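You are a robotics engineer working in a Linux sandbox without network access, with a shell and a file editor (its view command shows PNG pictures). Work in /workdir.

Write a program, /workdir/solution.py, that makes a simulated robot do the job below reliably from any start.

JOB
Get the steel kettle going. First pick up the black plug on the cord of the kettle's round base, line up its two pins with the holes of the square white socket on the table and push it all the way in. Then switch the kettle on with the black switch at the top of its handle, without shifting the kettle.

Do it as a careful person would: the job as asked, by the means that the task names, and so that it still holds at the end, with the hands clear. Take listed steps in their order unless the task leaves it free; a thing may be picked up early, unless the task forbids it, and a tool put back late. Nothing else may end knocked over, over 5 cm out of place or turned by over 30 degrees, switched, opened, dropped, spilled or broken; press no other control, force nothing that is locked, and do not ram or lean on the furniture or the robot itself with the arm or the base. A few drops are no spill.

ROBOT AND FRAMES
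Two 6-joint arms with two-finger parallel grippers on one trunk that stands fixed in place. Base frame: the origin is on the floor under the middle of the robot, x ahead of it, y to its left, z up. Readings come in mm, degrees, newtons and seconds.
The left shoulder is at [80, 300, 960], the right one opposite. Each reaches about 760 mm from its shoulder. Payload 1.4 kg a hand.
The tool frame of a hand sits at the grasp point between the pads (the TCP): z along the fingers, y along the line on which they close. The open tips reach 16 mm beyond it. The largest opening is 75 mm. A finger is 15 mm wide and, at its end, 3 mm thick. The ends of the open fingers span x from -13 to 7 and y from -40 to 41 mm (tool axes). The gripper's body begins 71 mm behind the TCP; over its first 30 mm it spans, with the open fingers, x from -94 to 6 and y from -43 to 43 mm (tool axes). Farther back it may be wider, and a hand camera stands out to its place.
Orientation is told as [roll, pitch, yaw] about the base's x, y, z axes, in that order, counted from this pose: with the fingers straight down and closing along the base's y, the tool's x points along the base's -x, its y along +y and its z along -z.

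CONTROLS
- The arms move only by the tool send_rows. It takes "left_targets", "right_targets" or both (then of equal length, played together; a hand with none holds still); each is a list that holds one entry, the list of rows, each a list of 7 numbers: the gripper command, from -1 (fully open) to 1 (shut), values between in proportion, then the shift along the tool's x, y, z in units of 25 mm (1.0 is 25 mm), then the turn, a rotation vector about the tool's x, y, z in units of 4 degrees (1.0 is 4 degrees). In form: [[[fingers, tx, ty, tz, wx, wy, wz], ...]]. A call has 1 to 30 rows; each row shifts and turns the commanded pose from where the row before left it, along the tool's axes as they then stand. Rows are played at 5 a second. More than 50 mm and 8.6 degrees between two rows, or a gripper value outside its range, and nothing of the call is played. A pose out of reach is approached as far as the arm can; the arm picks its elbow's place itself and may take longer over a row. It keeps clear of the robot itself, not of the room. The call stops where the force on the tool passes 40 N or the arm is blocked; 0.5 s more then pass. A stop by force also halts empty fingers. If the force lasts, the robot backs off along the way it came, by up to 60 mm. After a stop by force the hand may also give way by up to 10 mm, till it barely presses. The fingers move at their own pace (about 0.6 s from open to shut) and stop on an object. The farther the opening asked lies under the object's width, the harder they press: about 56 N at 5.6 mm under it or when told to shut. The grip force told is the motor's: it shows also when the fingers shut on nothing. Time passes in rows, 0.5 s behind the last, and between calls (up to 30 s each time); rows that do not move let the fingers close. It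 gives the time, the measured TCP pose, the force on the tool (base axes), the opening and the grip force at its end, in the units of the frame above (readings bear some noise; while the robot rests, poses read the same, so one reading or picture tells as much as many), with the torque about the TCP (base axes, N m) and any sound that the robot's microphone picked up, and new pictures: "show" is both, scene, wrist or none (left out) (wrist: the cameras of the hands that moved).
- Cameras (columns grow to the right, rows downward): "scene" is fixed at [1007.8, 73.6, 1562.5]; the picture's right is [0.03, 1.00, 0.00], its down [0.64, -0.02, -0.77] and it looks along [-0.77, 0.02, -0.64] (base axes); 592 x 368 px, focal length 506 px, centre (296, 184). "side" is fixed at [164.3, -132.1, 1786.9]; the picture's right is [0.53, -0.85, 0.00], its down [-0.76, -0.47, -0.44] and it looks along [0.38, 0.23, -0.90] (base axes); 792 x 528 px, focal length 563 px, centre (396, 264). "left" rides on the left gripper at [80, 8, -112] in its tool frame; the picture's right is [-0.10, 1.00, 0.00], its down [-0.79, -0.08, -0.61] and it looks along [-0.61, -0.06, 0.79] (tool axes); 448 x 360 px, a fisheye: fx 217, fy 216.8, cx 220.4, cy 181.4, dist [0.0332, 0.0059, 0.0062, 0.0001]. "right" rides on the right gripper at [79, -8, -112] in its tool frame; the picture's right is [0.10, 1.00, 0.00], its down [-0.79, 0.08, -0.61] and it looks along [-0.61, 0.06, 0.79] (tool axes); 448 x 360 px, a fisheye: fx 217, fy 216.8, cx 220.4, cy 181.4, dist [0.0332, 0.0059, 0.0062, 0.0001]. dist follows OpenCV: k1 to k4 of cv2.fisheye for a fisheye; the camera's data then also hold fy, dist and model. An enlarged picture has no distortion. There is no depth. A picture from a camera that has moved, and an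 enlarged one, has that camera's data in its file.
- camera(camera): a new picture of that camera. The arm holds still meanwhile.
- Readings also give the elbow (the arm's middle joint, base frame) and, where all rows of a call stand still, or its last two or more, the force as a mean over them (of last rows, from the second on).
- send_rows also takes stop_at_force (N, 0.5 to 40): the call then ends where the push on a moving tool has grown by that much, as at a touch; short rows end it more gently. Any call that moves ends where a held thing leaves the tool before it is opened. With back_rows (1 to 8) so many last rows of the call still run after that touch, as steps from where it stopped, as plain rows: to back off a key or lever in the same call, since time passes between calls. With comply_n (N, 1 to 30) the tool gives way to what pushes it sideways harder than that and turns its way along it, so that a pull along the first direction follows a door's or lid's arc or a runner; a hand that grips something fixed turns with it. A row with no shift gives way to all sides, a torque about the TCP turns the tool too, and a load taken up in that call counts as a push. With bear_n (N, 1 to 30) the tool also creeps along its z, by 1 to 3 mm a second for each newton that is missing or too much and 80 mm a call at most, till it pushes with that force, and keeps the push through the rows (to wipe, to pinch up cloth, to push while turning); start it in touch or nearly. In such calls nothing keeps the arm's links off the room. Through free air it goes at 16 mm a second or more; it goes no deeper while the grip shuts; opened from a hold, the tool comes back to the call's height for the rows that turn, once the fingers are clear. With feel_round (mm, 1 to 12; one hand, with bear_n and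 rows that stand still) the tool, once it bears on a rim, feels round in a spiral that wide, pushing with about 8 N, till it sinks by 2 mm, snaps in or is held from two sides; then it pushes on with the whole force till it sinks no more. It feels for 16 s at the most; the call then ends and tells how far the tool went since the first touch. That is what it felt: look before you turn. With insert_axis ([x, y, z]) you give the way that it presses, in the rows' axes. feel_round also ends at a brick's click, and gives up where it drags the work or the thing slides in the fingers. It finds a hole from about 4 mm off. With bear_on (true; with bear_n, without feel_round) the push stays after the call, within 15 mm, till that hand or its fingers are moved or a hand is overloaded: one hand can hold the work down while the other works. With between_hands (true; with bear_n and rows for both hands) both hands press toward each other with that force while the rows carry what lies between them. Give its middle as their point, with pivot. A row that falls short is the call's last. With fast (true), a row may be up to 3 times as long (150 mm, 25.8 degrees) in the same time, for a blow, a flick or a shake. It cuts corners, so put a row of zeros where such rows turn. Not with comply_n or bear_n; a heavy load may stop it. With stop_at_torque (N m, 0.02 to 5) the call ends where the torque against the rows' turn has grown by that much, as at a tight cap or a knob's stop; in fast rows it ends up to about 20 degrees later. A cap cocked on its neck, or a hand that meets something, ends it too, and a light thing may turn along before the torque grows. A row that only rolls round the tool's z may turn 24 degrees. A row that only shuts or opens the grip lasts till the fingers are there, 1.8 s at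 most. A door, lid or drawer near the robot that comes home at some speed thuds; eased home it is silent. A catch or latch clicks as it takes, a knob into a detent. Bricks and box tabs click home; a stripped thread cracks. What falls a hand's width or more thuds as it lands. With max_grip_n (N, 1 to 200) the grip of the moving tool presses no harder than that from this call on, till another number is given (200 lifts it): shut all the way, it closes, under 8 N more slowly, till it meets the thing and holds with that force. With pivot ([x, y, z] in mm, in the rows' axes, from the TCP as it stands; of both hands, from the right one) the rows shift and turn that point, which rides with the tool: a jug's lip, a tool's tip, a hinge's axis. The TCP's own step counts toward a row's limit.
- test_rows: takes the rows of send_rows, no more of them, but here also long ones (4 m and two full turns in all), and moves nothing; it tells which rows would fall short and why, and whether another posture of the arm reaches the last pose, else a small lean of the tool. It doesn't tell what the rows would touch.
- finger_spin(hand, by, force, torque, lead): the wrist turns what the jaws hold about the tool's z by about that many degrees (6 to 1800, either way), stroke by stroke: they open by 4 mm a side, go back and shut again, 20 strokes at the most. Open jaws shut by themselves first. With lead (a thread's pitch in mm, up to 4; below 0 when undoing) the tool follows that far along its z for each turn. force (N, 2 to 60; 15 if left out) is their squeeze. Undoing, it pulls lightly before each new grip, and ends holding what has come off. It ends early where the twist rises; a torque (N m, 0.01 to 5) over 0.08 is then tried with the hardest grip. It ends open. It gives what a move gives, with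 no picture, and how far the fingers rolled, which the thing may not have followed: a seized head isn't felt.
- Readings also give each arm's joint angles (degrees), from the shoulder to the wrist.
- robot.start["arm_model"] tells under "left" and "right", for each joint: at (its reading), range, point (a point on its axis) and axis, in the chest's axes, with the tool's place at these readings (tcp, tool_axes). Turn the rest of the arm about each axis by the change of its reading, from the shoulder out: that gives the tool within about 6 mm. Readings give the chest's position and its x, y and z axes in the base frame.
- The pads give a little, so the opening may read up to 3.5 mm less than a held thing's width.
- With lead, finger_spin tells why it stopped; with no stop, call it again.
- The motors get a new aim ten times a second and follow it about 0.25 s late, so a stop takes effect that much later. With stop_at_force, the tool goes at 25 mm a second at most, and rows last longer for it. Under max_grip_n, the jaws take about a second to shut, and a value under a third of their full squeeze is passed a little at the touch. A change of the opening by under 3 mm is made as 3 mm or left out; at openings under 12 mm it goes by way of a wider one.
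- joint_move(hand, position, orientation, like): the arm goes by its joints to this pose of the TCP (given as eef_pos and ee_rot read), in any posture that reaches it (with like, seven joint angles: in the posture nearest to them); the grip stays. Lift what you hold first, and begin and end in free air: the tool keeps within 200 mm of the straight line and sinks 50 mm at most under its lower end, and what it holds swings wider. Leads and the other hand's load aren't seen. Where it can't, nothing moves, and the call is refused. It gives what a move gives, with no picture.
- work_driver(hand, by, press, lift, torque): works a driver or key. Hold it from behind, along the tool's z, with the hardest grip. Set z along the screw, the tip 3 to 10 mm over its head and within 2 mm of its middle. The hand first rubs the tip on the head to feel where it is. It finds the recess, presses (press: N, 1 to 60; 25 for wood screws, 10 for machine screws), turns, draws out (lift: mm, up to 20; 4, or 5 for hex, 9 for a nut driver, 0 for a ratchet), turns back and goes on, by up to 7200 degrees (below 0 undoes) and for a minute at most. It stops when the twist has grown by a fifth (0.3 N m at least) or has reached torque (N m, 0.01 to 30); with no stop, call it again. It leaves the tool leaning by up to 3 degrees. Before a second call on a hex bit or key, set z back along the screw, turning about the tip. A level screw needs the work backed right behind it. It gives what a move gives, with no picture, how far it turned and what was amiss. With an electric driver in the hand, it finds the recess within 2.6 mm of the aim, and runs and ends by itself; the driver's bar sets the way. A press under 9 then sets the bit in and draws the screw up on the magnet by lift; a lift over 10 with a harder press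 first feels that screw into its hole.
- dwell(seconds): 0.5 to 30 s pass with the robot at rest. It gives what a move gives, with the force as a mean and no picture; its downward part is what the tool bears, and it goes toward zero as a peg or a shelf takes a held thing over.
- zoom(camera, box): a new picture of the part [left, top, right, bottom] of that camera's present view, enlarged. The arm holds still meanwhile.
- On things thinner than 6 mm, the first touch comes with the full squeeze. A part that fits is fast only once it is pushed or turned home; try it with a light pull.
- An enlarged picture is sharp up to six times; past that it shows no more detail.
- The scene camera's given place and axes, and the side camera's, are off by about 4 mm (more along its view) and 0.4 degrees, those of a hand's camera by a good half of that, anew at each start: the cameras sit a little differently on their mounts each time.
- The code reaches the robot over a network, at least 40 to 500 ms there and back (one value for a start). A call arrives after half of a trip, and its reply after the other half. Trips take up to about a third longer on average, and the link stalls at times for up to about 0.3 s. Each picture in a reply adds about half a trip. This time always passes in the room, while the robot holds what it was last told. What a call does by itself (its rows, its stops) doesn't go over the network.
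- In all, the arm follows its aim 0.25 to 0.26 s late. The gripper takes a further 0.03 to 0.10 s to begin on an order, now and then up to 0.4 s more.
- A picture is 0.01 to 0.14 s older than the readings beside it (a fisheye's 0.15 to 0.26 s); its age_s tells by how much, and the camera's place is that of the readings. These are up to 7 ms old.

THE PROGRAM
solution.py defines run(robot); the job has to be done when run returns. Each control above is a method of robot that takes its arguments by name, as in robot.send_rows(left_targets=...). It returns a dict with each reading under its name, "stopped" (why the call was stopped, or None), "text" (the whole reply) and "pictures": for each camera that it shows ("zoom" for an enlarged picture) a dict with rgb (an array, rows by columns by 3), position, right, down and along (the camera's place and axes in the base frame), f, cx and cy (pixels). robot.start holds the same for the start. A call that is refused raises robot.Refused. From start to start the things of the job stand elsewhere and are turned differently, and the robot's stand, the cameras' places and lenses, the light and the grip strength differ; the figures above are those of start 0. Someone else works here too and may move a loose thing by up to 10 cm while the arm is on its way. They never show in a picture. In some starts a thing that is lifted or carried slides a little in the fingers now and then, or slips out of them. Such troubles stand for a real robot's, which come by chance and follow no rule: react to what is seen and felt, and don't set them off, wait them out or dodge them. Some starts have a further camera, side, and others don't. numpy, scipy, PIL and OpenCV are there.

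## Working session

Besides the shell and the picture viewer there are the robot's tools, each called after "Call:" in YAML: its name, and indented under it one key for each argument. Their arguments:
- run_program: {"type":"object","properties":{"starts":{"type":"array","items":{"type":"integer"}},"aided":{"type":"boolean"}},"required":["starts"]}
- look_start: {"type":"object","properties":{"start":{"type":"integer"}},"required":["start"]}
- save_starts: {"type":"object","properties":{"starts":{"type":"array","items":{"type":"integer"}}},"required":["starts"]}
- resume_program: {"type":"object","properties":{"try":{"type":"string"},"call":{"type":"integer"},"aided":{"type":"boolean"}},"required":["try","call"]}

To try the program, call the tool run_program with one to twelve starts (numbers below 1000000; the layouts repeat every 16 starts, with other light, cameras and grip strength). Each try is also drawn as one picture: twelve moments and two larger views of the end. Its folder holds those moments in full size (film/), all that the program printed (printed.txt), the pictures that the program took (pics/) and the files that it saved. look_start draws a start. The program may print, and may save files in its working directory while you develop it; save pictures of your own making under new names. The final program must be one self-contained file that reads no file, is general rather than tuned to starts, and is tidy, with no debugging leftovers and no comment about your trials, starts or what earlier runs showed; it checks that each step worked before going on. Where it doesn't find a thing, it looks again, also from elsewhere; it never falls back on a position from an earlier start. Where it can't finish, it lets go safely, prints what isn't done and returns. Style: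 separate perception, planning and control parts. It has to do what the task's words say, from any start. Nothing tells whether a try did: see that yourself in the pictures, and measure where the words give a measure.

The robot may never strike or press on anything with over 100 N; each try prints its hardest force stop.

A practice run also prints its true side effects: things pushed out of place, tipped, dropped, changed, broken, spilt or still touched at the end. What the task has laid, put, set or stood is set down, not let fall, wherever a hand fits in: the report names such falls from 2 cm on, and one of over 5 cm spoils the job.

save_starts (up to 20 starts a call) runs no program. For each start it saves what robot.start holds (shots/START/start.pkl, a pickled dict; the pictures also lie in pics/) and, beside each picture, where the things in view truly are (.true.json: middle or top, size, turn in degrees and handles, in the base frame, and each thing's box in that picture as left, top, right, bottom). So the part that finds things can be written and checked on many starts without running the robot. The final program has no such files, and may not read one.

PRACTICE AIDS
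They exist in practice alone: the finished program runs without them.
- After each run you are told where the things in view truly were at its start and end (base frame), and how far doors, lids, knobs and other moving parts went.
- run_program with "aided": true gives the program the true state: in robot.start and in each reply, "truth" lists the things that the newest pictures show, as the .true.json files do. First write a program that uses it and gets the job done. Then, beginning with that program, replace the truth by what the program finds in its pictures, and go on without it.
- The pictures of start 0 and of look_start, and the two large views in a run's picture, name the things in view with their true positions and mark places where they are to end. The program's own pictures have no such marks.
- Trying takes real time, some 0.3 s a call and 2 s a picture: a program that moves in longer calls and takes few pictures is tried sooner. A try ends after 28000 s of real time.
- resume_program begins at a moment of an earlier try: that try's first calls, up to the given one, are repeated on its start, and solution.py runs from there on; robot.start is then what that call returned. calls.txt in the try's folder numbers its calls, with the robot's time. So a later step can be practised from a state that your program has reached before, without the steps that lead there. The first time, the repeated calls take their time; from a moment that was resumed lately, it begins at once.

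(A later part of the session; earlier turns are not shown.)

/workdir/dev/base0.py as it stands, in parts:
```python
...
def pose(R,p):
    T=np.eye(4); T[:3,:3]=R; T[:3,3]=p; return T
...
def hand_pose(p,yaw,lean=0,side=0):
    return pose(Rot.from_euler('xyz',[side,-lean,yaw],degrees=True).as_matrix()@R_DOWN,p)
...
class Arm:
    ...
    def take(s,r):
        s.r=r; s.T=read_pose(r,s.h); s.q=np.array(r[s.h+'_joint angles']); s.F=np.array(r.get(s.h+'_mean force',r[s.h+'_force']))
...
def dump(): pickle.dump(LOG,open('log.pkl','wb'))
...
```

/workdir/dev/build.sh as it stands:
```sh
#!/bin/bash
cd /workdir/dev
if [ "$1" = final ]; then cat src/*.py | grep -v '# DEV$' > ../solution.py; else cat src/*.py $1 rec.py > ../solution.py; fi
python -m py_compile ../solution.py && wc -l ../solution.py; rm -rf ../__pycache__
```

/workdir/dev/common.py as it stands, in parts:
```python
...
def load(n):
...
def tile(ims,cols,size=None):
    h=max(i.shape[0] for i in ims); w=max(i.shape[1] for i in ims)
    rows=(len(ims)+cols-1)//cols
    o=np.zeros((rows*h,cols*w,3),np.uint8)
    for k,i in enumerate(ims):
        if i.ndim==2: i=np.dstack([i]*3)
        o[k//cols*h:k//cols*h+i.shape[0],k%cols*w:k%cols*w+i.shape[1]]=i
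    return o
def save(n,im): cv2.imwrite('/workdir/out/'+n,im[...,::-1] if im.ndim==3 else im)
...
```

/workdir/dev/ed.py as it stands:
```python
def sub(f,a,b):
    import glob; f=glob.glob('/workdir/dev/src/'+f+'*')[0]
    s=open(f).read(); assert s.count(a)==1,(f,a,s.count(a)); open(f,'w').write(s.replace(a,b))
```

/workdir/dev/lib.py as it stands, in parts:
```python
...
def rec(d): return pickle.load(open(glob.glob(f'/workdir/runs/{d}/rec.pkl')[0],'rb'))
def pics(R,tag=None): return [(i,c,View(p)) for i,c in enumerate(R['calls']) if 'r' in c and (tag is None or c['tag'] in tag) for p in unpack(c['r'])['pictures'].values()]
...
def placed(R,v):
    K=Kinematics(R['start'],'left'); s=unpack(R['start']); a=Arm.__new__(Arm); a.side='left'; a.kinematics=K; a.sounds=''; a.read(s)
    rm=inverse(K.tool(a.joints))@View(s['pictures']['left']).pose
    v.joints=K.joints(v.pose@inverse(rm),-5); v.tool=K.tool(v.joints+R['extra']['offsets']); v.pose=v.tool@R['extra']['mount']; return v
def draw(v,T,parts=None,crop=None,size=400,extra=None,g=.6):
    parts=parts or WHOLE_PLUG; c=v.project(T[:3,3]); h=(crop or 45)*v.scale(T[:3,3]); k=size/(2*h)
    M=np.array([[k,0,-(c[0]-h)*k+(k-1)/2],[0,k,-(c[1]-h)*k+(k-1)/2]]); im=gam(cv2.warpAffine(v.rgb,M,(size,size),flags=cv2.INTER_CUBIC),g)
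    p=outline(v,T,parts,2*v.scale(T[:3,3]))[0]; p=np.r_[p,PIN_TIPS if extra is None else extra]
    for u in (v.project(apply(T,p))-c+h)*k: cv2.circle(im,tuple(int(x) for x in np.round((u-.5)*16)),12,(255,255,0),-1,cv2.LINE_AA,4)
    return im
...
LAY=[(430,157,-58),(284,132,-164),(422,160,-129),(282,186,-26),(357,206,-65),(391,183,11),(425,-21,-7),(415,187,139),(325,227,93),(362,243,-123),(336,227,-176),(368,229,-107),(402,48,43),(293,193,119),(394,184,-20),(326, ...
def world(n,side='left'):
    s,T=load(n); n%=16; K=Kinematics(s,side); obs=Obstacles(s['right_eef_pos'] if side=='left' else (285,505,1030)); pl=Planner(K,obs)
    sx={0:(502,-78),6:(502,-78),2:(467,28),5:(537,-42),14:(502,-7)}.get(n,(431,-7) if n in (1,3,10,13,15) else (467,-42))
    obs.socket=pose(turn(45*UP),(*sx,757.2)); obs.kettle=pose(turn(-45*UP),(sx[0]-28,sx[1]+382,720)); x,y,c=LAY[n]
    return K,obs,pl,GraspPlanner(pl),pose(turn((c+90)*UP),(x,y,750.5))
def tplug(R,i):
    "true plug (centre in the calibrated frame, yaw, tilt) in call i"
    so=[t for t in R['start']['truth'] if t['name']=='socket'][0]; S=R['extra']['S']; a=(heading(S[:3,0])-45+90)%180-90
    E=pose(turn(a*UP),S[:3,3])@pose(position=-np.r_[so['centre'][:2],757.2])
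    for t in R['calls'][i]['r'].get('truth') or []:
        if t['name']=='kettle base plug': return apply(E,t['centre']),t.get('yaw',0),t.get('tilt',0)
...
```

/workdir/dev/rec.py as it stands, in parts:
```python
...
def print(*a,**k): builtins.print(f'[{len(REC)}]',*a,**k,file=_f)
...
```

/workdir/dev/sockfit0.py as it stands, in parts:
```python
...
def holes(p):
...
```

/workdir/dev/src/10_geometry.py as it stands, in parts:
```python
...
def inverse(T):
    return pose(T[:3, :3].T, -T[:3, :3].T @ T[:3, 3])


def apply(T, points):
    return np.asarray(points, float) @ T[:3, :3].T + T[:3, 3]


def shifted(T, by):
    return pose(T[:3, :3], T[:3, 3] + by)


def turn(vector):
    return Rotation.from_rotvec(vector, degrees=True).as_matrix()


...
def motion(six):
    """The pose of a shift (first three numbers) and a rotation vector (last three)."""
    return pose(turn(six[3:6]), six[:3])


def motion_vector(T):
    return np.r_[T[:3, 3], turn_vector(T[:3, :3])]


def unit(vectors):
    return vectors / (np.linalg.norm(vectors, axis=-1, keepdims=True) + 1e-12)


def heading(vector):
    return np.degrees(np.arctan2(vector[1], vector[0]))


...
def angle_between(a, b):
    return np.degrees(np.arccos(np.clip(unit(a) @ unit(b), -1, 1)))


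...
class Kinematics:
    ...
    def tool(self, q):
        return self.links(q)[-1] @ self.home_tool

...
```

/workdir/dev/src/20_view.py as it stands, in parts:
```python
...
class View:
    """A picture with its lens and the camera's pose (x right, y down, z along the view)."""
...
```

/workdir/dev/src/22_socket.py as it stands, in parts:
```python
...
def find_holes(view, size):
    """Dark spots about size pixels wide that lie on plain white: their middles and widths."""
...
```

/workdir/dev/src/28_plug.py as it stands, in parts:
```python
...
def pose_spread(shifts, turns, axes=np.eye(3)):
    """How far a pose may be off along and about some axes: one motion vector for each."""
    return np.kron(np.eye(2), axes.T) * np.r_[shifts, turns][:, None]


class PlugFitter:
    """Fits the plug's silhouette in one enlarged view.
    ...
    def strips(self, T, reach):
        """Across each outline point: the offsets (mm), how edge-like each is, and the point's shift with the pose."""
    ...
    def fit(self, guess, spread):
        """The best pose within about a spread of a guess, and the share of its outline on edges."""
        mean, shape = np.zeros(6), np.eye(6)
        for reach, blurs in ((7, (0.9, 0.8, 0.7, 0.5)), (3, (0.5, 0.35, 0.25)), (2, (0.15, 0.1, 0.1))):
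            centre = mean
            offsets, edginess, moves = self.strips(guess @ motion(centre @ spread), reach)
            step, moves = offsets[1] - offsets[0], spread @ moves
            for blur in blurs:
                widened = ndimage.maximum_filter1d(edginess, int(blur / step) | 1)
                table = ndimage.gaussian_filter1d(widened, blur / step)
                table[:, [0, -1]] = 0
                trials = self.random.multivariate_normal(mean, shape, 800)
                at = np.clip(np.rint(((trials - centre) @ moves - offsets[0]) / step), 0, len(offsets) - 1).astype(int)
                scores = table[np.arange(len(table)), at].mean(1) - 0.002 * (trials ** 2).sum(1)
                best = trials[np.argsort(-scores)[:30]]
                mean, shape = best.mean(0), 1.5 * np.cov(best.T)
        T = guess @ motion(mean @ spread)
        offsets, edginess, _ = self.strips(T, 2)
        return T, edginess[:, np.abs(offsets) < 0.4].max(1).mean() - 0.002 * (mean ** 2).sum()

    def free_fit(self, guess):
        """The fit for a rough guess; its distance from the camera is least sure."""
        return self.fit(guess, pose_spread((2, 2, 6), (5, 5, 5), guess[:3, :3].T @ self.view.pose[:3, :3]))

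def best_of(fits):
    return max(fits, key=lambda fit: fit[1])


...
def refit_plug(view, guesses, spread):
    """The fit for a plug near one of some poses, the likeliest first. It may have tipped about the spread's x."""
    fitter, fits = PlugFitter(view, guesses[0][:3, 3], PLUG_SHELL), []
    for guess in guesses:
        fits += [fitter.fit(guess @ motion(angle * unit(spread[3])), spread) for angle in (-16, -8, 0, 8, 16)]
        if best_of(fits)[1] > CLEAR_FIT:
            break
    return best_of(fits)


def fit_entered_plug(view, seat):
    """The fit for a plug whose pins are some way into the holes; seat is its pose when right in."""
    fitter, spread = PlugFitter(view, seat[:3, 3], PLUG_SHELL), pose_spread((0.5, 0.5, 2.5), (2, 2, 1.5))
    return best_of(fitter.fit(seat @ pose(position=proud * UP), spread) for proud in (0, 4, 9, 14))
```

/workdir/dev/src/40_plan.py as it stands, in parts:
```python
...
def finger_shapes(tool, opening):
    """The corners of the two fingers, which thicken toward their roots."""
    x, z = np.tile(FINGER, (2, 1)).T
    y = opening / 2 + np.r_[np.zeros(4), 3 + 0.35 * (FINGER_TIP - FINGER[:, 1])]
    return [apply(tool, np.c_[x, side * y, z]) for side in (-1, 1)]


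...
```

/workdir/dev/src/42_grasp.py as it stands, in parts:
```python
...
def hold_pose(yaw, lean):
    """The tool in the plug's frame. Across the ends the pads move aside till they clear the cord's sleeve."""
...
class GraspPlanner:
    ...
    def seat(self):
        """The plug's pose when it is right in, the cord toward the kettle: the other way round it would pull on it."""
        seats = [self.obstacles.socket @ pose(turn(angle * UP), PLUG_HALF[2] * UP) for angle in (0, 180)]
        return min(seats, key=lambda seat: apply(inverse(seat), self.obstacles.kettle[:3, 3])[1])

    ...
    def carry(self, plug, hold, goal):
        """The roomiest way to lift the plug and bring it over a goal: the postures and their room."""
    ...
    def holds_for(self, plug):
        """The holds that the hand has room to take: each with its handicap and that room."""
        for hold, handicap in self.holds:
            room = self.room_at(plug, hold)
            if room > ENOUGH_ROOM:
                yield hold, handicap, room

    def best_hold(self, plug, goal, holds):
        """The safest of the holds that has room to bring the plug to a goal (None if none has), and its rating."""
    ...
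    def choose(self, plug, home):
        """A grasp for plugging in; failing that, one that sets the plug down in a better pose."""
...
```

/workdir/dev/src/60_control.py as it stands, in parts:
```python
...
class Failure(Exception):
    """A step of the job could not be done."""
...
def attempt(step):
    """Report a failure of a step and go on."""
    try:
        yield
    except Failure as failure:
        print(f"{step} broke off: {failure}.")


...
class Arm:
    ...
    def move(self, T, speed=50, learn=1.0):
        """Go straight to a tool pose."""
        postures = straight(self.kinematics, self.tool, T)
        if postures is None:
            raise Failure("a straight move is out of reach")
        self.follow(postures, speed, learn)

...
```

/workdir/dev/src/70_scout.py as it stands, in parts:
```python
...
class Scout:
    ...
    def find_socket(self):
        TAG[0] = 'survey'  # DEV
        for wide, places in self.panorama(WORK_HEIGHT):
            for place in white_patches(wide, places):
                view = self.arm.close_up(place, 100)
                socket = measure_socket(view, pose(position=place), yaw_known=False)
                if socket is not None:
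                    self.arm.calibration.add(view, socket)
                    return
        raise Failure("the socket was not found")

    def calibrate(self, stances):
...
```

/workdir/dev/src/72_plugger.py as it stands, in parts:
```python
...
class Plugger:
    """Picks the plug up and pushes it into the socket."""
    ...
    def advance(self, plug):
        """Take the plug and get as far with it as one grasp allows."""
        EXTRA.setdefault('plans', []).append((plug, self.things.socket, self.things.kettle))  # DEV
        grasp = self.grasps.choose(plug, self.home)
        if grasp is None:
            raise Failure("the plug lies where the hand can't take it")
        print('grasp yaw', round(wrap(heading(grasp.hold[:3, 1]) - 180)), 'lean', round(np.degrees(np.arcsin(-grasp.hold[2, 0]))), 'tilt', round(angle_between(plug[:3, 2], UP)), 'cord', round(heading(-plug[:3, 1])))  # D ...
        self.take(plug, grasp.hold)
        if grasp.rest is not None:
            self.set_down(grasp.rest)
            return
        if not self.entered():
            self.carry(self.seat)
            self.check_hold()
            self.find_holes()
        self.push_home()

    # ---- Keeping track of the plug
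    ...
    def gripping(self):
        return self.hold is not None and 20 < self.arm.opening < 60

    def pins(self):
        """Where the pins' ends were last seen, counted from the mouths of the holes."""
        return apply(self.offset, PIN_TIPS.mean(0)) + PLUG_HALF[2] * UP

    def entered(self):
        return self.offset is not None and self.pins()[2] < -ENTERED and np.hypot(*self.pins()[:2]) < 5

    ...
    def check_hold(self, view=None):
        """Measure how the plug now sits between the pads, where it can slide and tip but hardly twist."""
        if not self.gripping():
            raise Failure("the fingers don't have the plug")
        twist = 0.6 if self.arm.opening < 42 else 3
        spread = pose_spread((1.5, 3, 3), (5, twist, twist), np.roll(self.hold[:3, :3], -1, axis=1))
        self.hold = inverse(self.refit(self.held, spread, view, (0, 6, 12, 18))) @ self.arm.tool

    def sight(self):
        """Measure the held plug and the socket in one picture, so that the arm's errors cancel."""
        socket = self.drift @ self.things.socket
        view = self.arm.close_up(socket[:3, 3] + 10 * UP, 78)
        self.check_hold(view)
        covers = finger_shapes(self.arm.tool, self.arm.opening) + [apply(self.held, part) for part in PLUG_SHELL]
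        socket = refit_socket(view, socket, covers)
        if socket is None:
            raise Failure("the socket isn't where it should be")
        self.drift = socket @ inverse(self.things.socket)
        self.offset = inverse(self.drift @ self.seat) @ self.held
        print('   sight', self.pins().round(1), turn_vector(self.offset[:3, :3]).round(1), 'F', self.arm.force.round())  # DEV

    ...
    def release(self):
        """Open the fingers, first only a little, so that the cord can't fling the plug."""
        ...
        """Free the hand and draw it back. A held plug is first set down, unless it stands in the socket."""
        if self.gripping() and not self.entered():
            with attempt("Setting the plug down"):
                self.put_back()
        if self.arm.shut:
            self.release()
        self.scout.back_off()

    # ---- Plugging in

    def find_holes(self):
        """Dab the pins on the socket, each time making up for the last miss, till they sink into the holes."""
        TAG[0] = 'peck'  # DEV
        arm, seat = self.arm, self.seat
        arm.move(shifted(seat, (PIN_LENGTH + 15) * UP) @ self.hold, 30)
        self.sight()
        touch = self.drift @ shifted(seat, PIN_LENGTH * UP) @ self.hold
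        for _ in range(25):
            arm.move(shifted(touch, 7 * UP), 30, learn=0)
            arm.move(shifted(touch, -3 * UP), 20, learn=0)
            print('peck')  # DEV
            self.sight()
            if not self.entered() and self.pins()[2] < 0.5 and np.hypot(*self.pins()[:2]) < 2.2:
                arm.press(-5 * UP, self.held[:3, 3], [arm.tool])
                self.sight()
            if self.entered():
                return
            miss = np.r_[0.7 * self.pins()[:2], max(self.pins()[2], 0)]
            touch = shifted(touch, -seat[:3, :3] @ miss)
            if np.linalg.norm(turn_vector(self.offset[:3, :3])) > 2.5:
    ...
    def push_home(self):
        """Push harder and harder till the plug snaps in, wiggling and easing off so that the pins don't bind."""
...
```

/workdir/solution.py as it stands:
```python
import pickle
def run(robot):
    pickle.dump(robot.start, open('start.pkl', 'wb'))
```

```bash
cd /workdir/dev && ./build.sh final && cat > d5.py <<'E'
from lib import *
R=rec('031_start858041'); S=R['extra']['S']; ims=[]
for d in ('035','036','032'):
    s=pickle.load(open(f'/workdir/runs/{d}_start858041/start.pkl','rb')); v=placed(R,View(s['pictures']['zoom']))
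    t=[t for t in s['truth'] if 'plug' in t['name']][0]; print(d,'lean',round(angle_between(v.tool[:3,2],-UP),1),t['yaw'],t.get('tilt'))
    f=PlugFitter(v,apply(v.tool,PAD),PLUG_SHELL); fw=PlugFitter(v,apply(v.tool,PAD),WHOLE_PLUG)
    for F in (f,fw):
        out=[];fits=[]
        for lean in range(29,80,8):
            hold=hold_pose(0,45); g=v.tool@inverse(hold)@pose(turn([lean-45,0,0]))
            if abs((inverse(g)@v.tool)[2,0]+np.sin(np.radians(lean)))>.02: g=v.tool@inverse(hold)@pose(turn([45-lean,0,0]))
            spread=pose_spread((1.5,3,3),(5,.6,.6),np.roll(hold[:3,:3],-1,axis=1))
            T,sc=F.fit(g,spread); h=inverse(T)@v.tool; out.append(f'{lean}>{np.degrees(np.arcsin(-h[2,0])):.0f}:{sc:.2f}'); fits.append((T,sc))
        print('  ',*out)
        if F is f: ims.append(draw(v,best_of(fits)[0],size=420,g=.5))
save('a.png',tile(ims,3))
E
python d5.py
```

```text
1720 ../solution.py
035 lean 41.5 -133.0 4
   29>30:0.68 37>44:0.92 45>44:0.92 53>55:0.91 61>57:0.91 69>74:0.68 77>73:0.71
   29>44:0.83 37>44:0.82 45>45:0.82 53>56:0.67 61>65:0.76 69>71:0.67 77>71:0.66
036 lean 44.2 -134.0 2
   29>46:0.86 37>45:0.89 45>45:0.90 53>55:0.93 61>63:0.92 69>71:0.71 77>72:0.68
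   29>45:0.82 37>45:0.83 45>45:0.84 53>56:0.69 61>64:0.74 69>65:0.74 77>72:0.63
032 lean 61.3 -136.0 16
   29>29:0.68 37>45:0.89 45>45:0.90 53>55:0.86 61>62:0.87 69>71:0.65 77>72:0.63
   29>32:0.62 37>45:0.74 45>45:0.75 53>54:0.66 61>64:0.65 69>68:0.59 77>70:0.51
```

View /workdir/out/a.png

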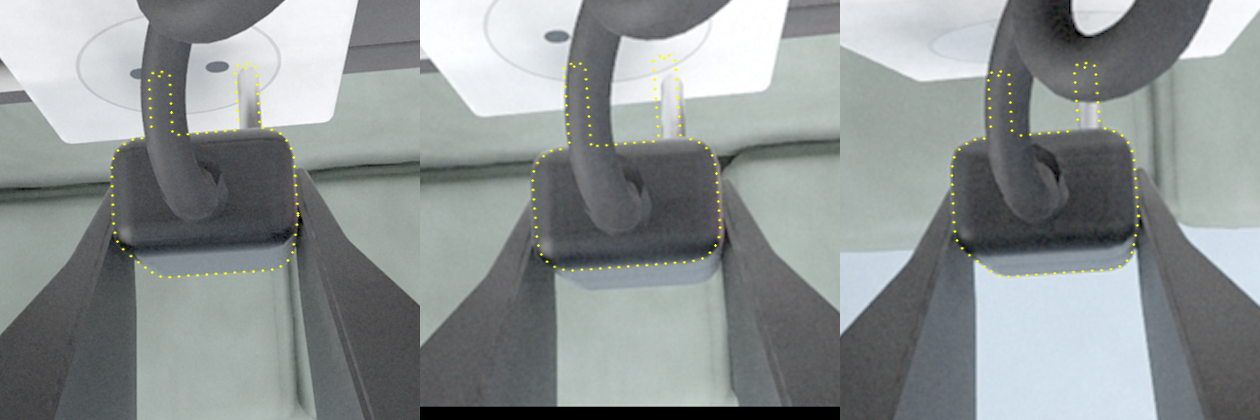

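```bash
cd /workdir/dev && cat > d6.py <<'E'
from lib import *
import sys
from multiprocessing import Pool
def share(F,T):
    o,e,_=F.strips(T,2); return e[:,np.abs(o)<.4].max(1).mean()
def cands(v,T,spread):
    F=PlugFitter(v,T[:3,3],PLUG_SHELL); W=PlugFitter(v,T[:3,3],WHOLE_PLUG); out=[]; rng=np.random.default_rng(0)
    for a in range(-24,25,8):
        g=T@motion((a+rng.uniform(-3,3))*unit(spread[3]))@motion(rng.normal(size=6)*.3@spread)
        P,sc=F.fit(g,spread); out.append((a,float(motion_vector(inverse(T)@P)@unit(spread[3])),float(sc),float(share(W,P))))
    return out
def one(d):
    R=pickle.load(open(d,'rb')); F={i:(T,sc,tag) for i,tag,T,sc,_ in R['extra']['fits']}; res=[]; k=0
    for i,c,v in pics(R,('take','carry','peck','push')):
        if i not in F or c['name']!='zoom' or F[i][1]<.75: continue
        k+=1
        if F[i][2] in('take','push') and k%3: continue
        v=placed(R,v); T=v.pose@F[i][0]; hold=inverse(T)@v.tool; tt=tplug(R,i)
        op=[x['r']['left_opening'] for x in R['calls'][:i] if 'left_opening' in x.get('r',{})][-1]; tw=.6 if op<42 else 3
        spread=LOOSE_SPREAD if F[i][2]=='take' else pose_spread((1.5,3,3),(5,tw,tw),np.roll(hold[:3,:3],-1,axis=1))
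        res.append(dict(d=d.split('/')[-2],i=i,tag=F[i][2],lean=float(np.degrees(np.arcsin(-hold[2,0]))),tilt=angle_between(T[:3,2],UP),true=None if tt is None else tt[2],c=cands(v,T,spread)))
    return res
if __name__=='__main__':
    D=[d for d in sorted(glob.glob('/workdir/runs/0[23]*/rec.pkl')) if int(d.split('/')[-2][:3])>=21]
    with Pool(2) as p: res=sum(p.map(one,D,1),[])
    pickle.dump(res,open('cands.pkl','wb')); print(len(res))
E
OMP_NUM_THREADS=1 timeout 570 python d6.py
```

```text
408
```

```bash
cd /workdir/dev && cat > d7.py <<'E'
import pickle,numpy as np
res=pickle.load(open('cands.pkl','rb'))
print('tilt vs truth',[(r['d'][1:],r['i'],r['tag'],round(r['tilt']),r['true']) for r in res if r['true'] is not None and abs(r['tilt']-r['true'])>4])
rules={'shell':lambda c:c[2],'whole':lambda c:c[3],'mean':lambda c:(c[2]+c[3])/2}
for n,f in rules.items():
    m=[]
    for r in res:
        good=[f(c) for c in r['c'] if abs(c[1])<4]; bad=[(f(c),c[1]) for c in r['c'] if abs(c[1])>=6]
        if good and bad: m.append((round(max(good)-max(bad)[0],3),round(max(bad)[1]),r['d'][1:3]+r['d'][9:],r['i'],r['tag'],round(r['lean'])))
    m.sort(); print(n,len(m),np.percentile([x[0] for x in m],[1,5,25,50]).round(3),m[:7])
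for lo,hi in ((-60,15),(15,28),(28,34),(34,39),(39,90)):
    o=[]
    for n,f in rules.items():
        m=[max([f(c) for c in r['c'] if abs(c[1])<4]+[0])-max([f(c) for c in r['c'] if abs(c[1])>=6]+[0]) for r in res if lo<=r['lean']<hi]; o.append(f'{n} {np.percentile(m,5):.3f}')
    print(lo,hi,len(m),*o)
E
python d7.py
```

```text
tilt vs truth [('27_start400', 55, 'take', 13, 1), ('27_start400', 59, 'carry', 5, 9), ('27_start400', 64, 'peck', 1, 7), ('27_start400', 66, 'peck', 1, 7)]
shell 408 [0.023 0.098 0.152 0.206] [(-0.086, -15, '21233', 50, 'take', 36), (-0.007, 28, '24251', 56, 'peck', 34), (-0.004, -19, '27400', 55, 'take', 39), (0.009, 18, '24251', 71, 'push', 36), (0.022, 7, '27405', 91, 'take', 31), (0.03, -7, '21233', 116, 'take', 29), (0.035, -11, '23243', 53, 'peck', 20)]
whole 408 [-0.025  0.06   0.131  0.184] [(-0.084, -20, '27421', 106, 'push', 30), (-0.067, -15, '21233', 50, 'take', 36), (-0.049, -18, '24249', 151, 'push', 31), (-0.033, -18, '27405', 112, 'push', 31), (-0.025, -17, '27421', 112, 'push', 29), (-0.02, -16, '27405', 106, 'push', 30), (-0.014, -16, '27405', 104, 'peck', 31)]
mean 408 [0.027 0.078 0.153 0.196] [(-0.077, -15, '21233', 50, 'take', 36), (-0.005, -19, '27400', 55, 'take', 39), (-0.0, -20, '27421', 106, 'push', 30), (0.022, -7, '23243', 74, 'push', 18), (0.026, 7, '27405', 91, 'take', 31), (0.037, -7, '21233', 116, 'take', 29), (0.04, -13, '27405', 94, 'carry', 31)]
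-60 15 6 shell 0.149 whole 0.135 mean 0.145
15 28 283 shell 0.118 whole 0.069 mean 0.099
28 34 81 shell 0.101 whole -0.020 mean 0.043
34 39 34 shell -0.005 whole 0.014 mean 0.029
39 90 4 shell 0.100 whole 0.115 mean 0.135
```

```bash
cd /workdir/dev && cat >> d7.py <<'E'
print('--- wrong picks when the plug has really tipped by ...')
for n,f in rules.items():
    for k in (0,.002,.003,.004):
        o=[]
        for tip in (0,8,16):
            w=0
            for r in res:
                for s in (-1,1):
                    c=max([c for c in r['c'] if abs(c[0]-s*tip)<=16],key=lambda c:f(c)-k*abs(c[1]-s*tip)); w+=abs(c[1])>=6
            o.append(w)
        print(n,k,o,end=' | ')
    print()
E
python d7.py | tail -4
python - <<'E'
from ed import sub
sub('28','''        T = guess @ motion(mean @ spread)
        offsets, edginess, _ = self.strips(T, 2)
        return T, edginess[:, np.abs(offsets) < 0.4].max(1).mean() - 0.002 * (mean ** 2).sum()
''','''        T = guess @ motion(mean @ spread)
        return T, self.share(T) - 0.002 * (mean ** 2).sum()

    def share(self, T):
        offsets, edginess, _ = self.strips(T, 2)
        return edginess[:, np.abs(offsets) < 0.4].max(1).mean()
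''')
sub('28','''    """The fit for a plug near one of some poses, the likeliest first. It may have tipped about the spread's x."""
    fitter, fits = PlugFitter(view, guesses[0][:3, 3], PLUG_SHELL), []
    for guess in guesses:
        fits += [fitter.fit(guess @ motion(angle * unit(spread[3])), spread) for angle in (-16, -8, 0, 8, 16)]
        if best_of(fits)[1] > CLEAR_FIT:
            break
    return best_of(fits)
''','''    """The fit for a plug near one of some poses, the likeliest first. It may have tipped about the spread's x.

    The pins are often hidden, so only the shell is fitted; they help to choose between tips that look alike.
    """
    shell, whole = (PlugFitter(view, guesses[0][:3, 3], parts) for parts in (PLUG_SHELL, WHOLE_PLUG))
    rated = []
    for guess in guesses:
        for angle in (-16, -8, 0, 8, 16):
            T, score = shell.fit(guess @ motion(angle * unit(spread[3])), spread)
            rated.append(((T, score), score + whole.share(T) - 0.006 * angle_between(T[:3, 2], guess[:3, 2])))
        fit, _ = best_of(rated)
        if fit[1] > CLEAR_FIT:
            break
    return fit
''')
sub('72','''        if not self.entered():
            self.carry(self.seat)
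            self.check_hold()
            self.find_holes()
        self.push_home()
''','''        self.line_up()
        self.push_home()
''')
sub('72','''        if socket is None:
            raise Failure("the socket isn't where it should be")
        self.drift = socket @ inverse(self.things.socket)
''','''        if socket is not None:
            self.drift = socket @ inverse(self.things.socket)
        elif self.offset is None:  # later on, the cord may hide it for a moment
            raise Failure("the socket isn't where it should be")
''')
sub('72','''    # ---- Plugging in

''','''    # ---- Plugging in

    def line_up(self):
        """Get the pins into the holes. While the grip lasts, a failed go is begun again from above the socket."""
        for _ in range(3):
            if self.gripping() and not self.entered():
                with attempt("Lining up"):
                    self.carry(self.seat)
                    self.check_hold()
                    self.find_holes()
        if not self.entered():
            raise Failure("the pins are not in the holes")

''')
E
cat > d8.py <<'E'
from lib import *
R=rec('031_start858041')
for d in ('035','036','032'):
    s=pickle.load(open(f'/workdir/runs/{d}_start858041/start.pkl','rb')); v=placed(R,View(s['pictures']['zoom'])); o=[]
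    for lean in (30,36,45,54,61):
        hold=hold_pose(0,45); hold=pose(turn([45-lean,0,0]))@hold
        T,sc=refit_plug(v,[v.tool@inverse(hold)],pose_spread((1.5,3,3),(5,.6,.6),np.roll(hold[:3,:3],-1,axis=1)))
        o.append(f'{np.degrees(np.arcsin(-hold[2,0])):.0f}>{np.degrees(np.arcsin(-(inverse(T)@v.tool)[2,0])):.0f}:{sc:.2f}')
    print(d,*o)
E
python d8.py
```

```text
--- wrong picks when the plug has really tipped by ...
shell 0 [2, 4, 5] | shell 0.002 [2, 3, 7] | shell 0.003 [2, 4, 8] | shell 0.004 [2, 5, 10] | 
whole 0 [10, 9, 10] | whole 0.002 [2, 9, 12] | whole 0.003 [2, 9, 15] | whole 0.004 [2, 10, 17] | 
mean 0 [2, 4, 5] | mean 0.002 [2, 2, 5] | mean 0.003 [2, 2, 6] | mean 0.004 [2, 4, 15] | 
035 60>44:0.92 54>44:0.91 45>45:0.92 36>44:0.91 29>44:0.91
036 60>46:0.90 54>45:0.89 45>45:0.90 36>45:0.89 29>45:0.90
032 60>55:0.89 54>45:0.87 45>45:0.87 36>45:0.88 29>45:0.88
```

```bash
cd /workdir/dev && python - <<'E'
from ed import sub
sub('28','0.006 * angle_between','0.004 * angle_between')
E
cat > ly2.py <<'E'
from lib import *
import sys,time
from multiprocessing import Pool
def case(a):
    n,roll,dh,p=a; K,obs,pl,gp,H=world(n); c=LAY[n][2]+dh
    P=pose(turn((c+90)*UP)@turn([0,roll,0]),(*(H[:2,3] if p is None else p),738)); t=time.time(); o=''; home=P
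    for step in range(5):
        g=gp.choose(P,home)
        if g is None: o+='x' if list(gp.holds_for(P)) else 'X'; break
        if g.rest is None: o+='D'; break
        tilt=angle_between(g.rest[:3,2],UP); P=g.rest; r,_,y=Rotation.from_matrix(P[:3,:3]).as_euler('yxz',degrees=True)
        o+='u' if tilt<35 else 'm'
        P=pose(turn(y*UP)@turn([0,0 if tilt<35 else 90*np.sign(r),0]),(*P[:2,3],751 if tilt<35 else 738))
        if tilt>=35: home=P
    return a,o,time.time()-t
if __name__=='__main__':
    cases=[(n,roll,dh,None) for n in range(16) for roll in (90,-90) for dh in eval(sys.argv[1])]
    with Pool(2) as p: res=p.map(case,cases,1)
    for n in range(16): print(n,*[o for a,o,t in res if a[0]==n],end=' | ')
    print('\nok',np.mean([o.endswith('D') for a,o,t in res]).round(2),'time',np.mean([t for a,o,t in res]).round(1),max(t for a,o,t in res))
E
OMP_NUM_THREADS=1 timeout 570 python ly2.py '(-35,0,35)'; python - <<'E'
from lib import *
K,obs,pl,gp,H=world(9); print(K.limits.T)
E
```

```text
0 X X X uD uD uD | 1 uD uD uD uD uD X | 2 uD uD uD uD D D | 3 uD uD uD X uD D | 4 X X X uD uD uD | 5 X uuD uD uD uD uD | 6 uD uuD uD uD X X | 7 uD uD uD X X X | 8 X X uD uD X X | 9 uD X X X X X | 10 uD uD uD X X uD | 11 uD X X X X uuD | 12 uD uD uD uD X X | 13 X X uD uD uD X | 14 X X uuD uD uD uD | 15 uD uD uD X uD uD | 
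ok 0.61 time 4.3 24.381709575653076
[[-148.  -88.    2.  -88.    2. -118.]
 [ 173.  118.  175.   88.  178.  118.]]
```

```bash
cd /workdir/dev && python - <<'E'
from ed import sub
sub('42','''def held_width(hold):
    return 2 * np.abs(hold[:3, 1]) @ PLUG_HALF
''','''def side_holds():
    """Holds from above on a plug that lies on its side: across its ends, or across its top and its pins' tips."""
    for roll, yaw, lean in itertools.product((-90, 90), (0, 90, 180, 270), range(-10, 51, 15)):
        centred = hand_pose((0, 0, 0), yaw, lean) @ pose(position=-PAD)
        lowest = TIP_ROOM - PLUG_HALF[0] if yaw % 180 else SLEEVE_ROOM
        height = lowest - np.concatenate(finger_shapes(centred, 0))[:, 2].min()
        hold = pose(turn([0, roll, 0])) @ shifted(centred, height * UP)
        yield shifted(hold, -PIN_LENGTH / 2 * UP if yaw % 180 else 0), 40 + 0.3 * abs(lean - BEST_LEAN)


def held_width(hold):
    corners = np.array(list(itertools.product((-1, 1), repeat=3))) * PLUG_HALF
    return np.ptp(np.r_[corners, PIN_TIPS] @ hold[:3, 1])
''')
sub('42','''        self.holds.sort(key=lambda entry: entry[1])
''','''        self.holds = sorted([*self.holds, *side_holds()], key=lambda entry: entry[1])
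''')
sub('42','''        moves += [(d * to_open, angle, 40 + abs(angle) / 3) for d in (50, 100) for angle in (-30, 0, 30)]
        moves += [(0, np.clip(unwound, -75, 75), 60)]
        rolls = sorted({roll - np.clip(roll, -most, most) for most in (90, 75, 62, 30)})
''','''        moves += [(d * to_open, angle, 40 + abs(angle) / 3) for d in (50, 100) for angle in range(-90, 91, 30)]
        moves += [(0, np.clip(unwound, -75, 75), 60)]
        rolls = {roll - np.clip(roll, -most, most) for most in (90, 75, 62)} | {roll if on_side(home) else 0}
''')
sub('42','''        for (shift, angle, handicap), left in itertools.product(moves, rolls):
            R = turn((yaw + angle) * UP) @ turn([0, left, 0])
            rest = pose(R, np.r_[home[:2, 3] + shift, things.table - (np.concatenate(WHOLE_PLUG) @ R[2]).min()])
''','''        for (shift, angle, handicap), left in itertools.product(moves, sorted(rolls)):
            rest = self.on_table(home[:2, 3] + shift, yaw + angle, left)
''')
sub('42','''    def rests(self, home):
''','''    def on_table(self, place, yaw, roll):
        R = turn(yaw * UP) @ turn([0, roll, 0])
        return pose(R, np.r_[place, self.obstacles.table - (np.concatenate(WHOLE_PLUG) @ R[2]).min()])

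    def rests(self, home):
''')
sub('42','''        """How well the plug can be taken to the socket from a pose."""
        return max(self.best_hold(rest, self.seat(), self.holds_for(rest))[1], -100)
''','''        """How well the plug can be taken on from a pose: to the socket, or from its side onto its pins."""
        goal = self.on_table(rest[:2, 3], heading(rest[:3, 1]) - 90, 0) if on_side(rest) else self.seat()
        return max(self.best_hold(rest, goal, self.holds_for(rest))[1], -100)
''')
sub('42','''def withdrawn(''','''def on_side(plug):
    return angle_between(plug[:3, 2], UP) > 45


def withdrawn(''')
E
OMP_NUM_THREADS=1 timeout 575 python ly2.py '(-35,0,35)'
```

```text
0 mmmuu mmmuu mmmuD uD uD uD | 1 uD uD uD uD uD muD | 2 uD uD uD uD D D | 3 uD uD uD mD uD D | 4 muD mmmmu mmmuD uD uD uD | 5 mmuD uuD uD uD uD uD | 6 uD uD uD uD muuD mmmmm | 7 uD uD uD muD mmuD mmmuD | 8 uD uuD uD uD muD mmuD | 9 uD mmuD X mmmmu muD X | 10 uD uD uD mmuD muD uD | 11 uD muD mmmmu muD muD uuD | 12 uD uD uD uD mmuD mmuD | 13 muD mmmuD uD uD uD muD | 14 muD muuD uD uD uD uD | 15 uD uD uD muD uD uD | 
ok 0.92 time 11.3 39.98162841796875
```

```bash
cd /workdir/dev && cat > x3.py <<'E'

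_carry=Plugger.carry
_LAY=[(430,157),(284,132),(422,160),(282,186),(357,206),(391,183),(425,-21),(415,187),(325,227),(362,243),(336,227),(368,229),(402,48),(293,193),(394,184),(326,87)]
def _toppling(self, goal):
    if getattr(self,'toppled',False): return _carry(self,goal)
    self.toppled=True
    c=[t for t in self.arm.robot.start['truth'] if t['name']=='kettle base plug'][0]['centre']
    n=int(np.argmin([np.hypot(c[0]-x,c[1]-y) for x,y in _LAY])); sign=1 if n in (0,4,5,11,13,14) else -1
    P=shifted(self.held,8*UP); self.arm.move(P@self.hold,30)
    for a in (50,44,38,32):
        try: self.arm.move(P@pose(turn([0,sign*a,0]))@self.hold,40); break
        except Failure as f: print('topple',a,f)
    print('FORCED TOPPLE',n,sign,a); self.release()
    raise Failure('forced topple')
Plugger.carry=_toppling
E
python - <<'E'
from ed import sub
sub('72',"""        self.take(plug, grasp.hold)
""","""        print('closing', grasp.hold[:3, 1].round(1), 'rest', None if grasp.rest is None else (grasp.rest[:3, 3].round(), round(heading(-grasp.rest[:3, 1])), round(angle_between(grasp.rest[:3, 2], UP))), 'from', plug[:3, 3].round())  # DEV
        self.take(plug, grasp.hold)
""")
E
./build.sh x3.py
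```

```text
1847 ../solution.py
```

Call:
run_program:
  starts: [2009,2007,2012,2004]
  aided: true

```text
start 2009: the program ran to its end; ended at 250 s after 148 calls; force stops 0; side effects: none; picture: runs/037_start2009/film.png
truly, at the start (base frame, mm): kettle base plug middle [362.0, 243.0, 741.0], turned -33.0 degrees; socket middle [467.0, -42.0, 746.0], turned -135.0 degrees; kettle switch middle [508.0, 270.0, 922.0], turned to -0.0 degrees (shut 0.0, open 12.0); kettle lid middle [440.0, 338.0, 923.0], turned to -0.0 degrees (shut 0.0, open 85.0); steel kettle middle [454.0, 324.0, 831.0], turned -45.0 degrees; teaspoon middle [253.0, 284.0, 727.0], turned -129.0 degrees; kettle base cord middle [355.0, 180.0, 749.0]; kettle base middle [438.0, 339.0, 733.0], turned -135.0 degrees; sponge middle [202.0, 159.0, 736.0]; small purple bottle cap middle [499.0, 506.0, 786.0], turned -135.0 degrees; small purple bottle middle [499.0, 506.0, 755.0], turned -135.0 degrees; small blue stapler arm middle [633.0, 273.0, 741.0], turned to -0.0 degrees (shut 0.0, open 13.0); small blue stapler middle [633.0, 272.0, 730.0], turned -100.0 degrees; sugar box lid middle [598.0, 81.0, 786.0], turned -127.0 degrees; sugar box middle [598.0, 81.0, 754.0], turned -127.0 degrees; black mesh pen cup middle [711.0, 194.0, 769.0], turned -135.0 degrees
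truly, at the end (base frame, mm): kettle base plug middle [467.0, -43.0, 760.0], turned -135.0 degrees; socket middle [467.0, -42.0, 746.0], turned -135.0 degrees; kettle switch middle [507.0, 271.0, 917.0], turned to 12.0 degrees (shut 0.0, open 12.0); kettle lid middle [441.0, 338.0, 923.0], turned to -0.0 degrees (shut 0.0, open 85.0); sponge middle [202.0, 159.0, 736.0]; kettle base cord middle [411.0, 103.0, 739.0]; teaspoon middle [253.0, 284.0, 727.0], turned -129.0 degrees; steel kettle middle [454.0, 323.0, 831.0], turned -44.0 degrees; kettle base middle [438.0, 339.0, 733.0], turned -134.0 degrees; sugar box lid middle [598.0, 81.0, 786.0], turned -127.0 degrees; sugar box middle [598.0, 81.0, 754.0], turned -127.0 degrees
truly, parts that move: kettle switch turns from 0 (shut) to 12 (open) degrees: -0 at the start, -0 to 12 on the way, 12 at the end; kettle lid turns from 0 (shut) to 85 (open) degrees: -0 at the start, -0 to -0 on the way, -0 at the end; small blue stapler arm turns from 0 (shut) to 13 (open) degrees: -0 at the start, -0 to -0 on the way, -0 at the end

start 2007: the program ran to its end; ended at 339 s after 178 calls; force stops 0; side effects: none; picture: runs/037_start2007/film.png
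truly, at the start (base frame, mm): kettle base plug middle [415.0, 187.0, 741.0], turned -131.0 degrees; socket middle [467.0, -42.0, 746.0], turned -135.0 degrees; kettle switch middle [508.0, 270.0, 922.0], turned to -0.0 degrees (shut 0.0, open 12.0); kettle lid middle [440.0, 338.0, 923.0], turned to -0.0 degrees (shut 0.0, open 85.0); steel kettle middle [454.0, 324.0, 831.0], turned -45.0 degrees; teaspoon middle [253.0, 284.0, 727.0], turned -129.0 degrees; kettle base middle [438.0, 339.0, 733.0], turned -135.0 degrees; kettle base cord middle [405.0, 190.0, 729.0]; sponge middle [202.0, 159.0, 736.0]; small purple bottle cap middle [499.0, 506.0, 786.0], turned -135.0 degrees; small purple bottle middle [499.0, 506.0, 755.0], turned -135.0 degrees; small blue stapler arm middle [633.0, 273.0, 741.0], turned to -0.0 degrees (shut 0.0, open 13.0); small blue stapler middle [633.0, 272.0, 730.0], turned -100.0 degrees; sugar box lid middle [598.0, 81.0, 786.0], turned -127.0 degrees; sugar box middle [598.0, 81.0, 754.0], turned -127.0 degrees; black mesh pen cup middle [711.0, 194.0, 769.0], turned -135.0 degrees
truly, at the end (base frame, mm): kettle base plug middle [467.0, -43.0, 760.0], turned -135.0 degrees; socket middle [467.0, -42.0, 746.0], turned -135.0 degrees; kettle switch middle [544.0, 371.0, 917.0], turned to 12.0 degrees (shut 0.0, open 12.0); sponge middle [202.0, 159.0, 736.0]; kettle lid middle [452.0, 391.0, 923.0], turned to -0.0 degrees (shut 0.0, open 85.0); kettle base cord middle [435.0, 128.0, 733.0]; teaspoon middle [253.0, 284.0, 727.0], turned -129.0 degrees; steel kettle middle [471.0, 387.0, 831.0], turned -12.0 degrees; sugar box lid middle [598.0, 81.0, 786.0], turned -127.0 degrees; sugar box middle [598.0, 81.0, 754.0], turned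 -127.0 degrees; kettle base middle [445.0, 388.0, 733.0], turned -116.0 degrees
truly, parts that move: kettle switch turns from 0 (shut) to 12 (open) degrees: -0 at the start, -0 to 12 on the way, 12 at the end; kettle lid turns from 0 (shut) to 85 (open) degrees: -0 at the start, -0 to -0 on the way, -0 at the end; small blue stapler arm turns from 0 (shut) to 13 (open) degrees: -0 at the start, -0 to -0 on the way, -0 at the end

start 2012: the program ran to its end; ended at 223 s after 144 calls; force stops 0; side effects: none; picture: runs/037_start2012/film.png
truly, at the start (base frame, mm): kettle base plug middle [402.0, 48.0, 741.0], turned 133.0 degrees; socket middle [467.0, -42.0, 746.0], turned -135.0 degrees; kettle switch middle [508.0, 270.0, 922.0], turned to -0.0 degrees (shut 0.0, open 12.0); kettle lid middle [440.0, 338.0, 923.0], turned to -0.0 degrees (shut 0.0, open 85.0); steel kettle middle [454.0, 324.0, 831.0], turned -45.0 degrees; teaspoon middle [253.0, 284.0, 727.0], turned -129.0 degrees; kettle base middle [438.0, 339.0, 733.0], turned -135.0 degrees; sponge middle [202.0, 159.0, 736.0]; kettle base cord middle [462.0, 171.0, 733.0]; small purple bottle cap middle [499.0, 506.0, 786.0], turned -135.0 degrees; small purple bottle middle [499.0, 506.0, 755.0], turned -135.0 degrees; small blue stapler arm middle [633.0, 273.0, 741.0], turned to -0.0 degrees (shut 0.0, open 13.0); small blue stapler middle [633.0, 272.0, 730.0], turned -100.0 degrees; sugar box lid middle [598.0, 81.0, 786.0], turned -127.0 degrees; sugar box middle [598.0, 81.0, 754.0], turned -127.0 degrees; black mesh pen cup middle [711.0, 194.0, 769.0], turned -135.0 degrees
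truly, at the end (base frame, mm): kettle base plug middle [467.0, -43.0, 760.0], turned -135.0 degrees; socket middle [467.0, -42.0, 746.0], turned -135.0 degrees; kettle switch middle [507.0, 271.0, 917.0], turned to 12.0 degrees (shut 0.0, open 12.0); kettle lid middle [440.0, 338.0, 923.0], turned to -0.0 degrees (shut 0.0, open 85.0); sponge middle [202.0, 159.0, 736.0]; kettle base cord middle [441.0, 128.0, 745.0]; teaspoon middle [253.0, 284.0, 727.0], turned -129.0 degrees; steel kettle middle [454.0, 324.0, 831.0], turned -45.0 degrees; kettle base middle [438.0, 339.0, 733.0], turned -135.0 degrees; sugar box lid middle [598.0, 81.0, 786.0], turned -127.0 degrees; sugar box middle [598.0, 81.0, 754.0], turned -127.0 degrees
truly, parts that move: kettle switch turns from 0 (shut) to 12 (open) degrees: -0 at the start, -0 to 12 on the way, 12 at the end; kettle lid turns from 0 (shut) to 85 (open) degrees: -0 at the start, -0 to -0 on the way, -0 at the end; small blue stapler arm turns from 0 (shut) to 13 (open) degrees: -0 at the start, -0 to -0 on the way, -0 at the end

start 2004: the program ran to its end; ended at 284 s after 157 calls; force stops 0; side effects: none; picture: runs/037_start2004/film.png
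truly, at the start (base frame, mm): kettle base plug middle [357.0, 206.0, 741.0], turned 25.0 degrees; socket middle [467.0, -42.0, 746.0], turned -135.0 degrees; kettle switch middle [508.0, 270.0, 922.0], turned to -0.0 degrees (shut 0.0, open 12.0); kettle lid middle [440.0, 338.0, 923.0], turned to -0.0 degrees (shut 0.0, open 85.0); steel kettle middle [454.0, 324.0, 831.0], turned -45.0 degrees; teaspoon middle [253.0, 284.0, 727.0], turned -129.0 degrees; kettle base middle [438.0, 339.0, 733.0], turned -135.0 degrees; kettle base cord middle [396.0, 160.0, 733.0]; sponge middle [202.0, 159.0, 736.0]; small purple bottle cap middle [499.0, 506.0, 786.0], turned -135.0 degrees; small purple bottle middle [499.0, 506.0, 755.0], turned -135.0 degrees; small blue stapler arm middle [633.0, 273.0, 741.0], turned to -0.0 degrees (shut 0.0, open 13.0); small blue stapler middle [633.0, 272.0, 730.0], turned -100.0 degrees; sugar box lid middle [598.0, 81.0, 786.0], turned -127.0 degrees; sugar box middle [598.0, 81.0, 754.0], turned -127.0 degrees; black mesh pen cup middle [711.0, 194.0, 769.0], turned -135.0 degrees
truly, at the end (base frame, mm): kettle base plug middle [467.0, -43.0, 760.0], turned -135.0 degrees; socket middle [467.0, -42.0, 746.0], turned -135.0 degrees; kettle switch middle [530.0, 285.0, 917.0], turned to 12.0 degrees (shut 0.0, open 12.0); kettle lid middle [458.0, 346.0, 923.0], turned to -0.0 degrees (shut 0.0, open 85.0); sponge middle [202.0, 159.0, 736.0]; kettle base cord middle [423.0, 104.0, 741.0]; teaspoon middle [253.0, 284.0, 727.0], turned -129.0 degrees; steel kettle middle [472.0, 333.0, 831.0], turned -40.0 degrees; kettle base middle [452.0, 342.0, 733.0], turned -130.0 degrees; sugar box lid middle [598.0, 81.0, 786.0],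 turned -127.0 degrees; sugar box middle [598.0, 81.0, 754.0], turned -127.0 degrees
truly, parts that move: kettle switch turns from 0 (shut) to 12 (open) degrees: -0 at the start, -0 to 12 on the way, 12 at the end; kettle lid turns from 0 (shut) to 85 (open) degrees: -0 at the start, -0 to -0 on the way, -0 at the end; small blue stapler arm turns from 0 (shut) to 13 (open) degrees: -0 at the start, -0 to -0 on the way, -0 at the end
```

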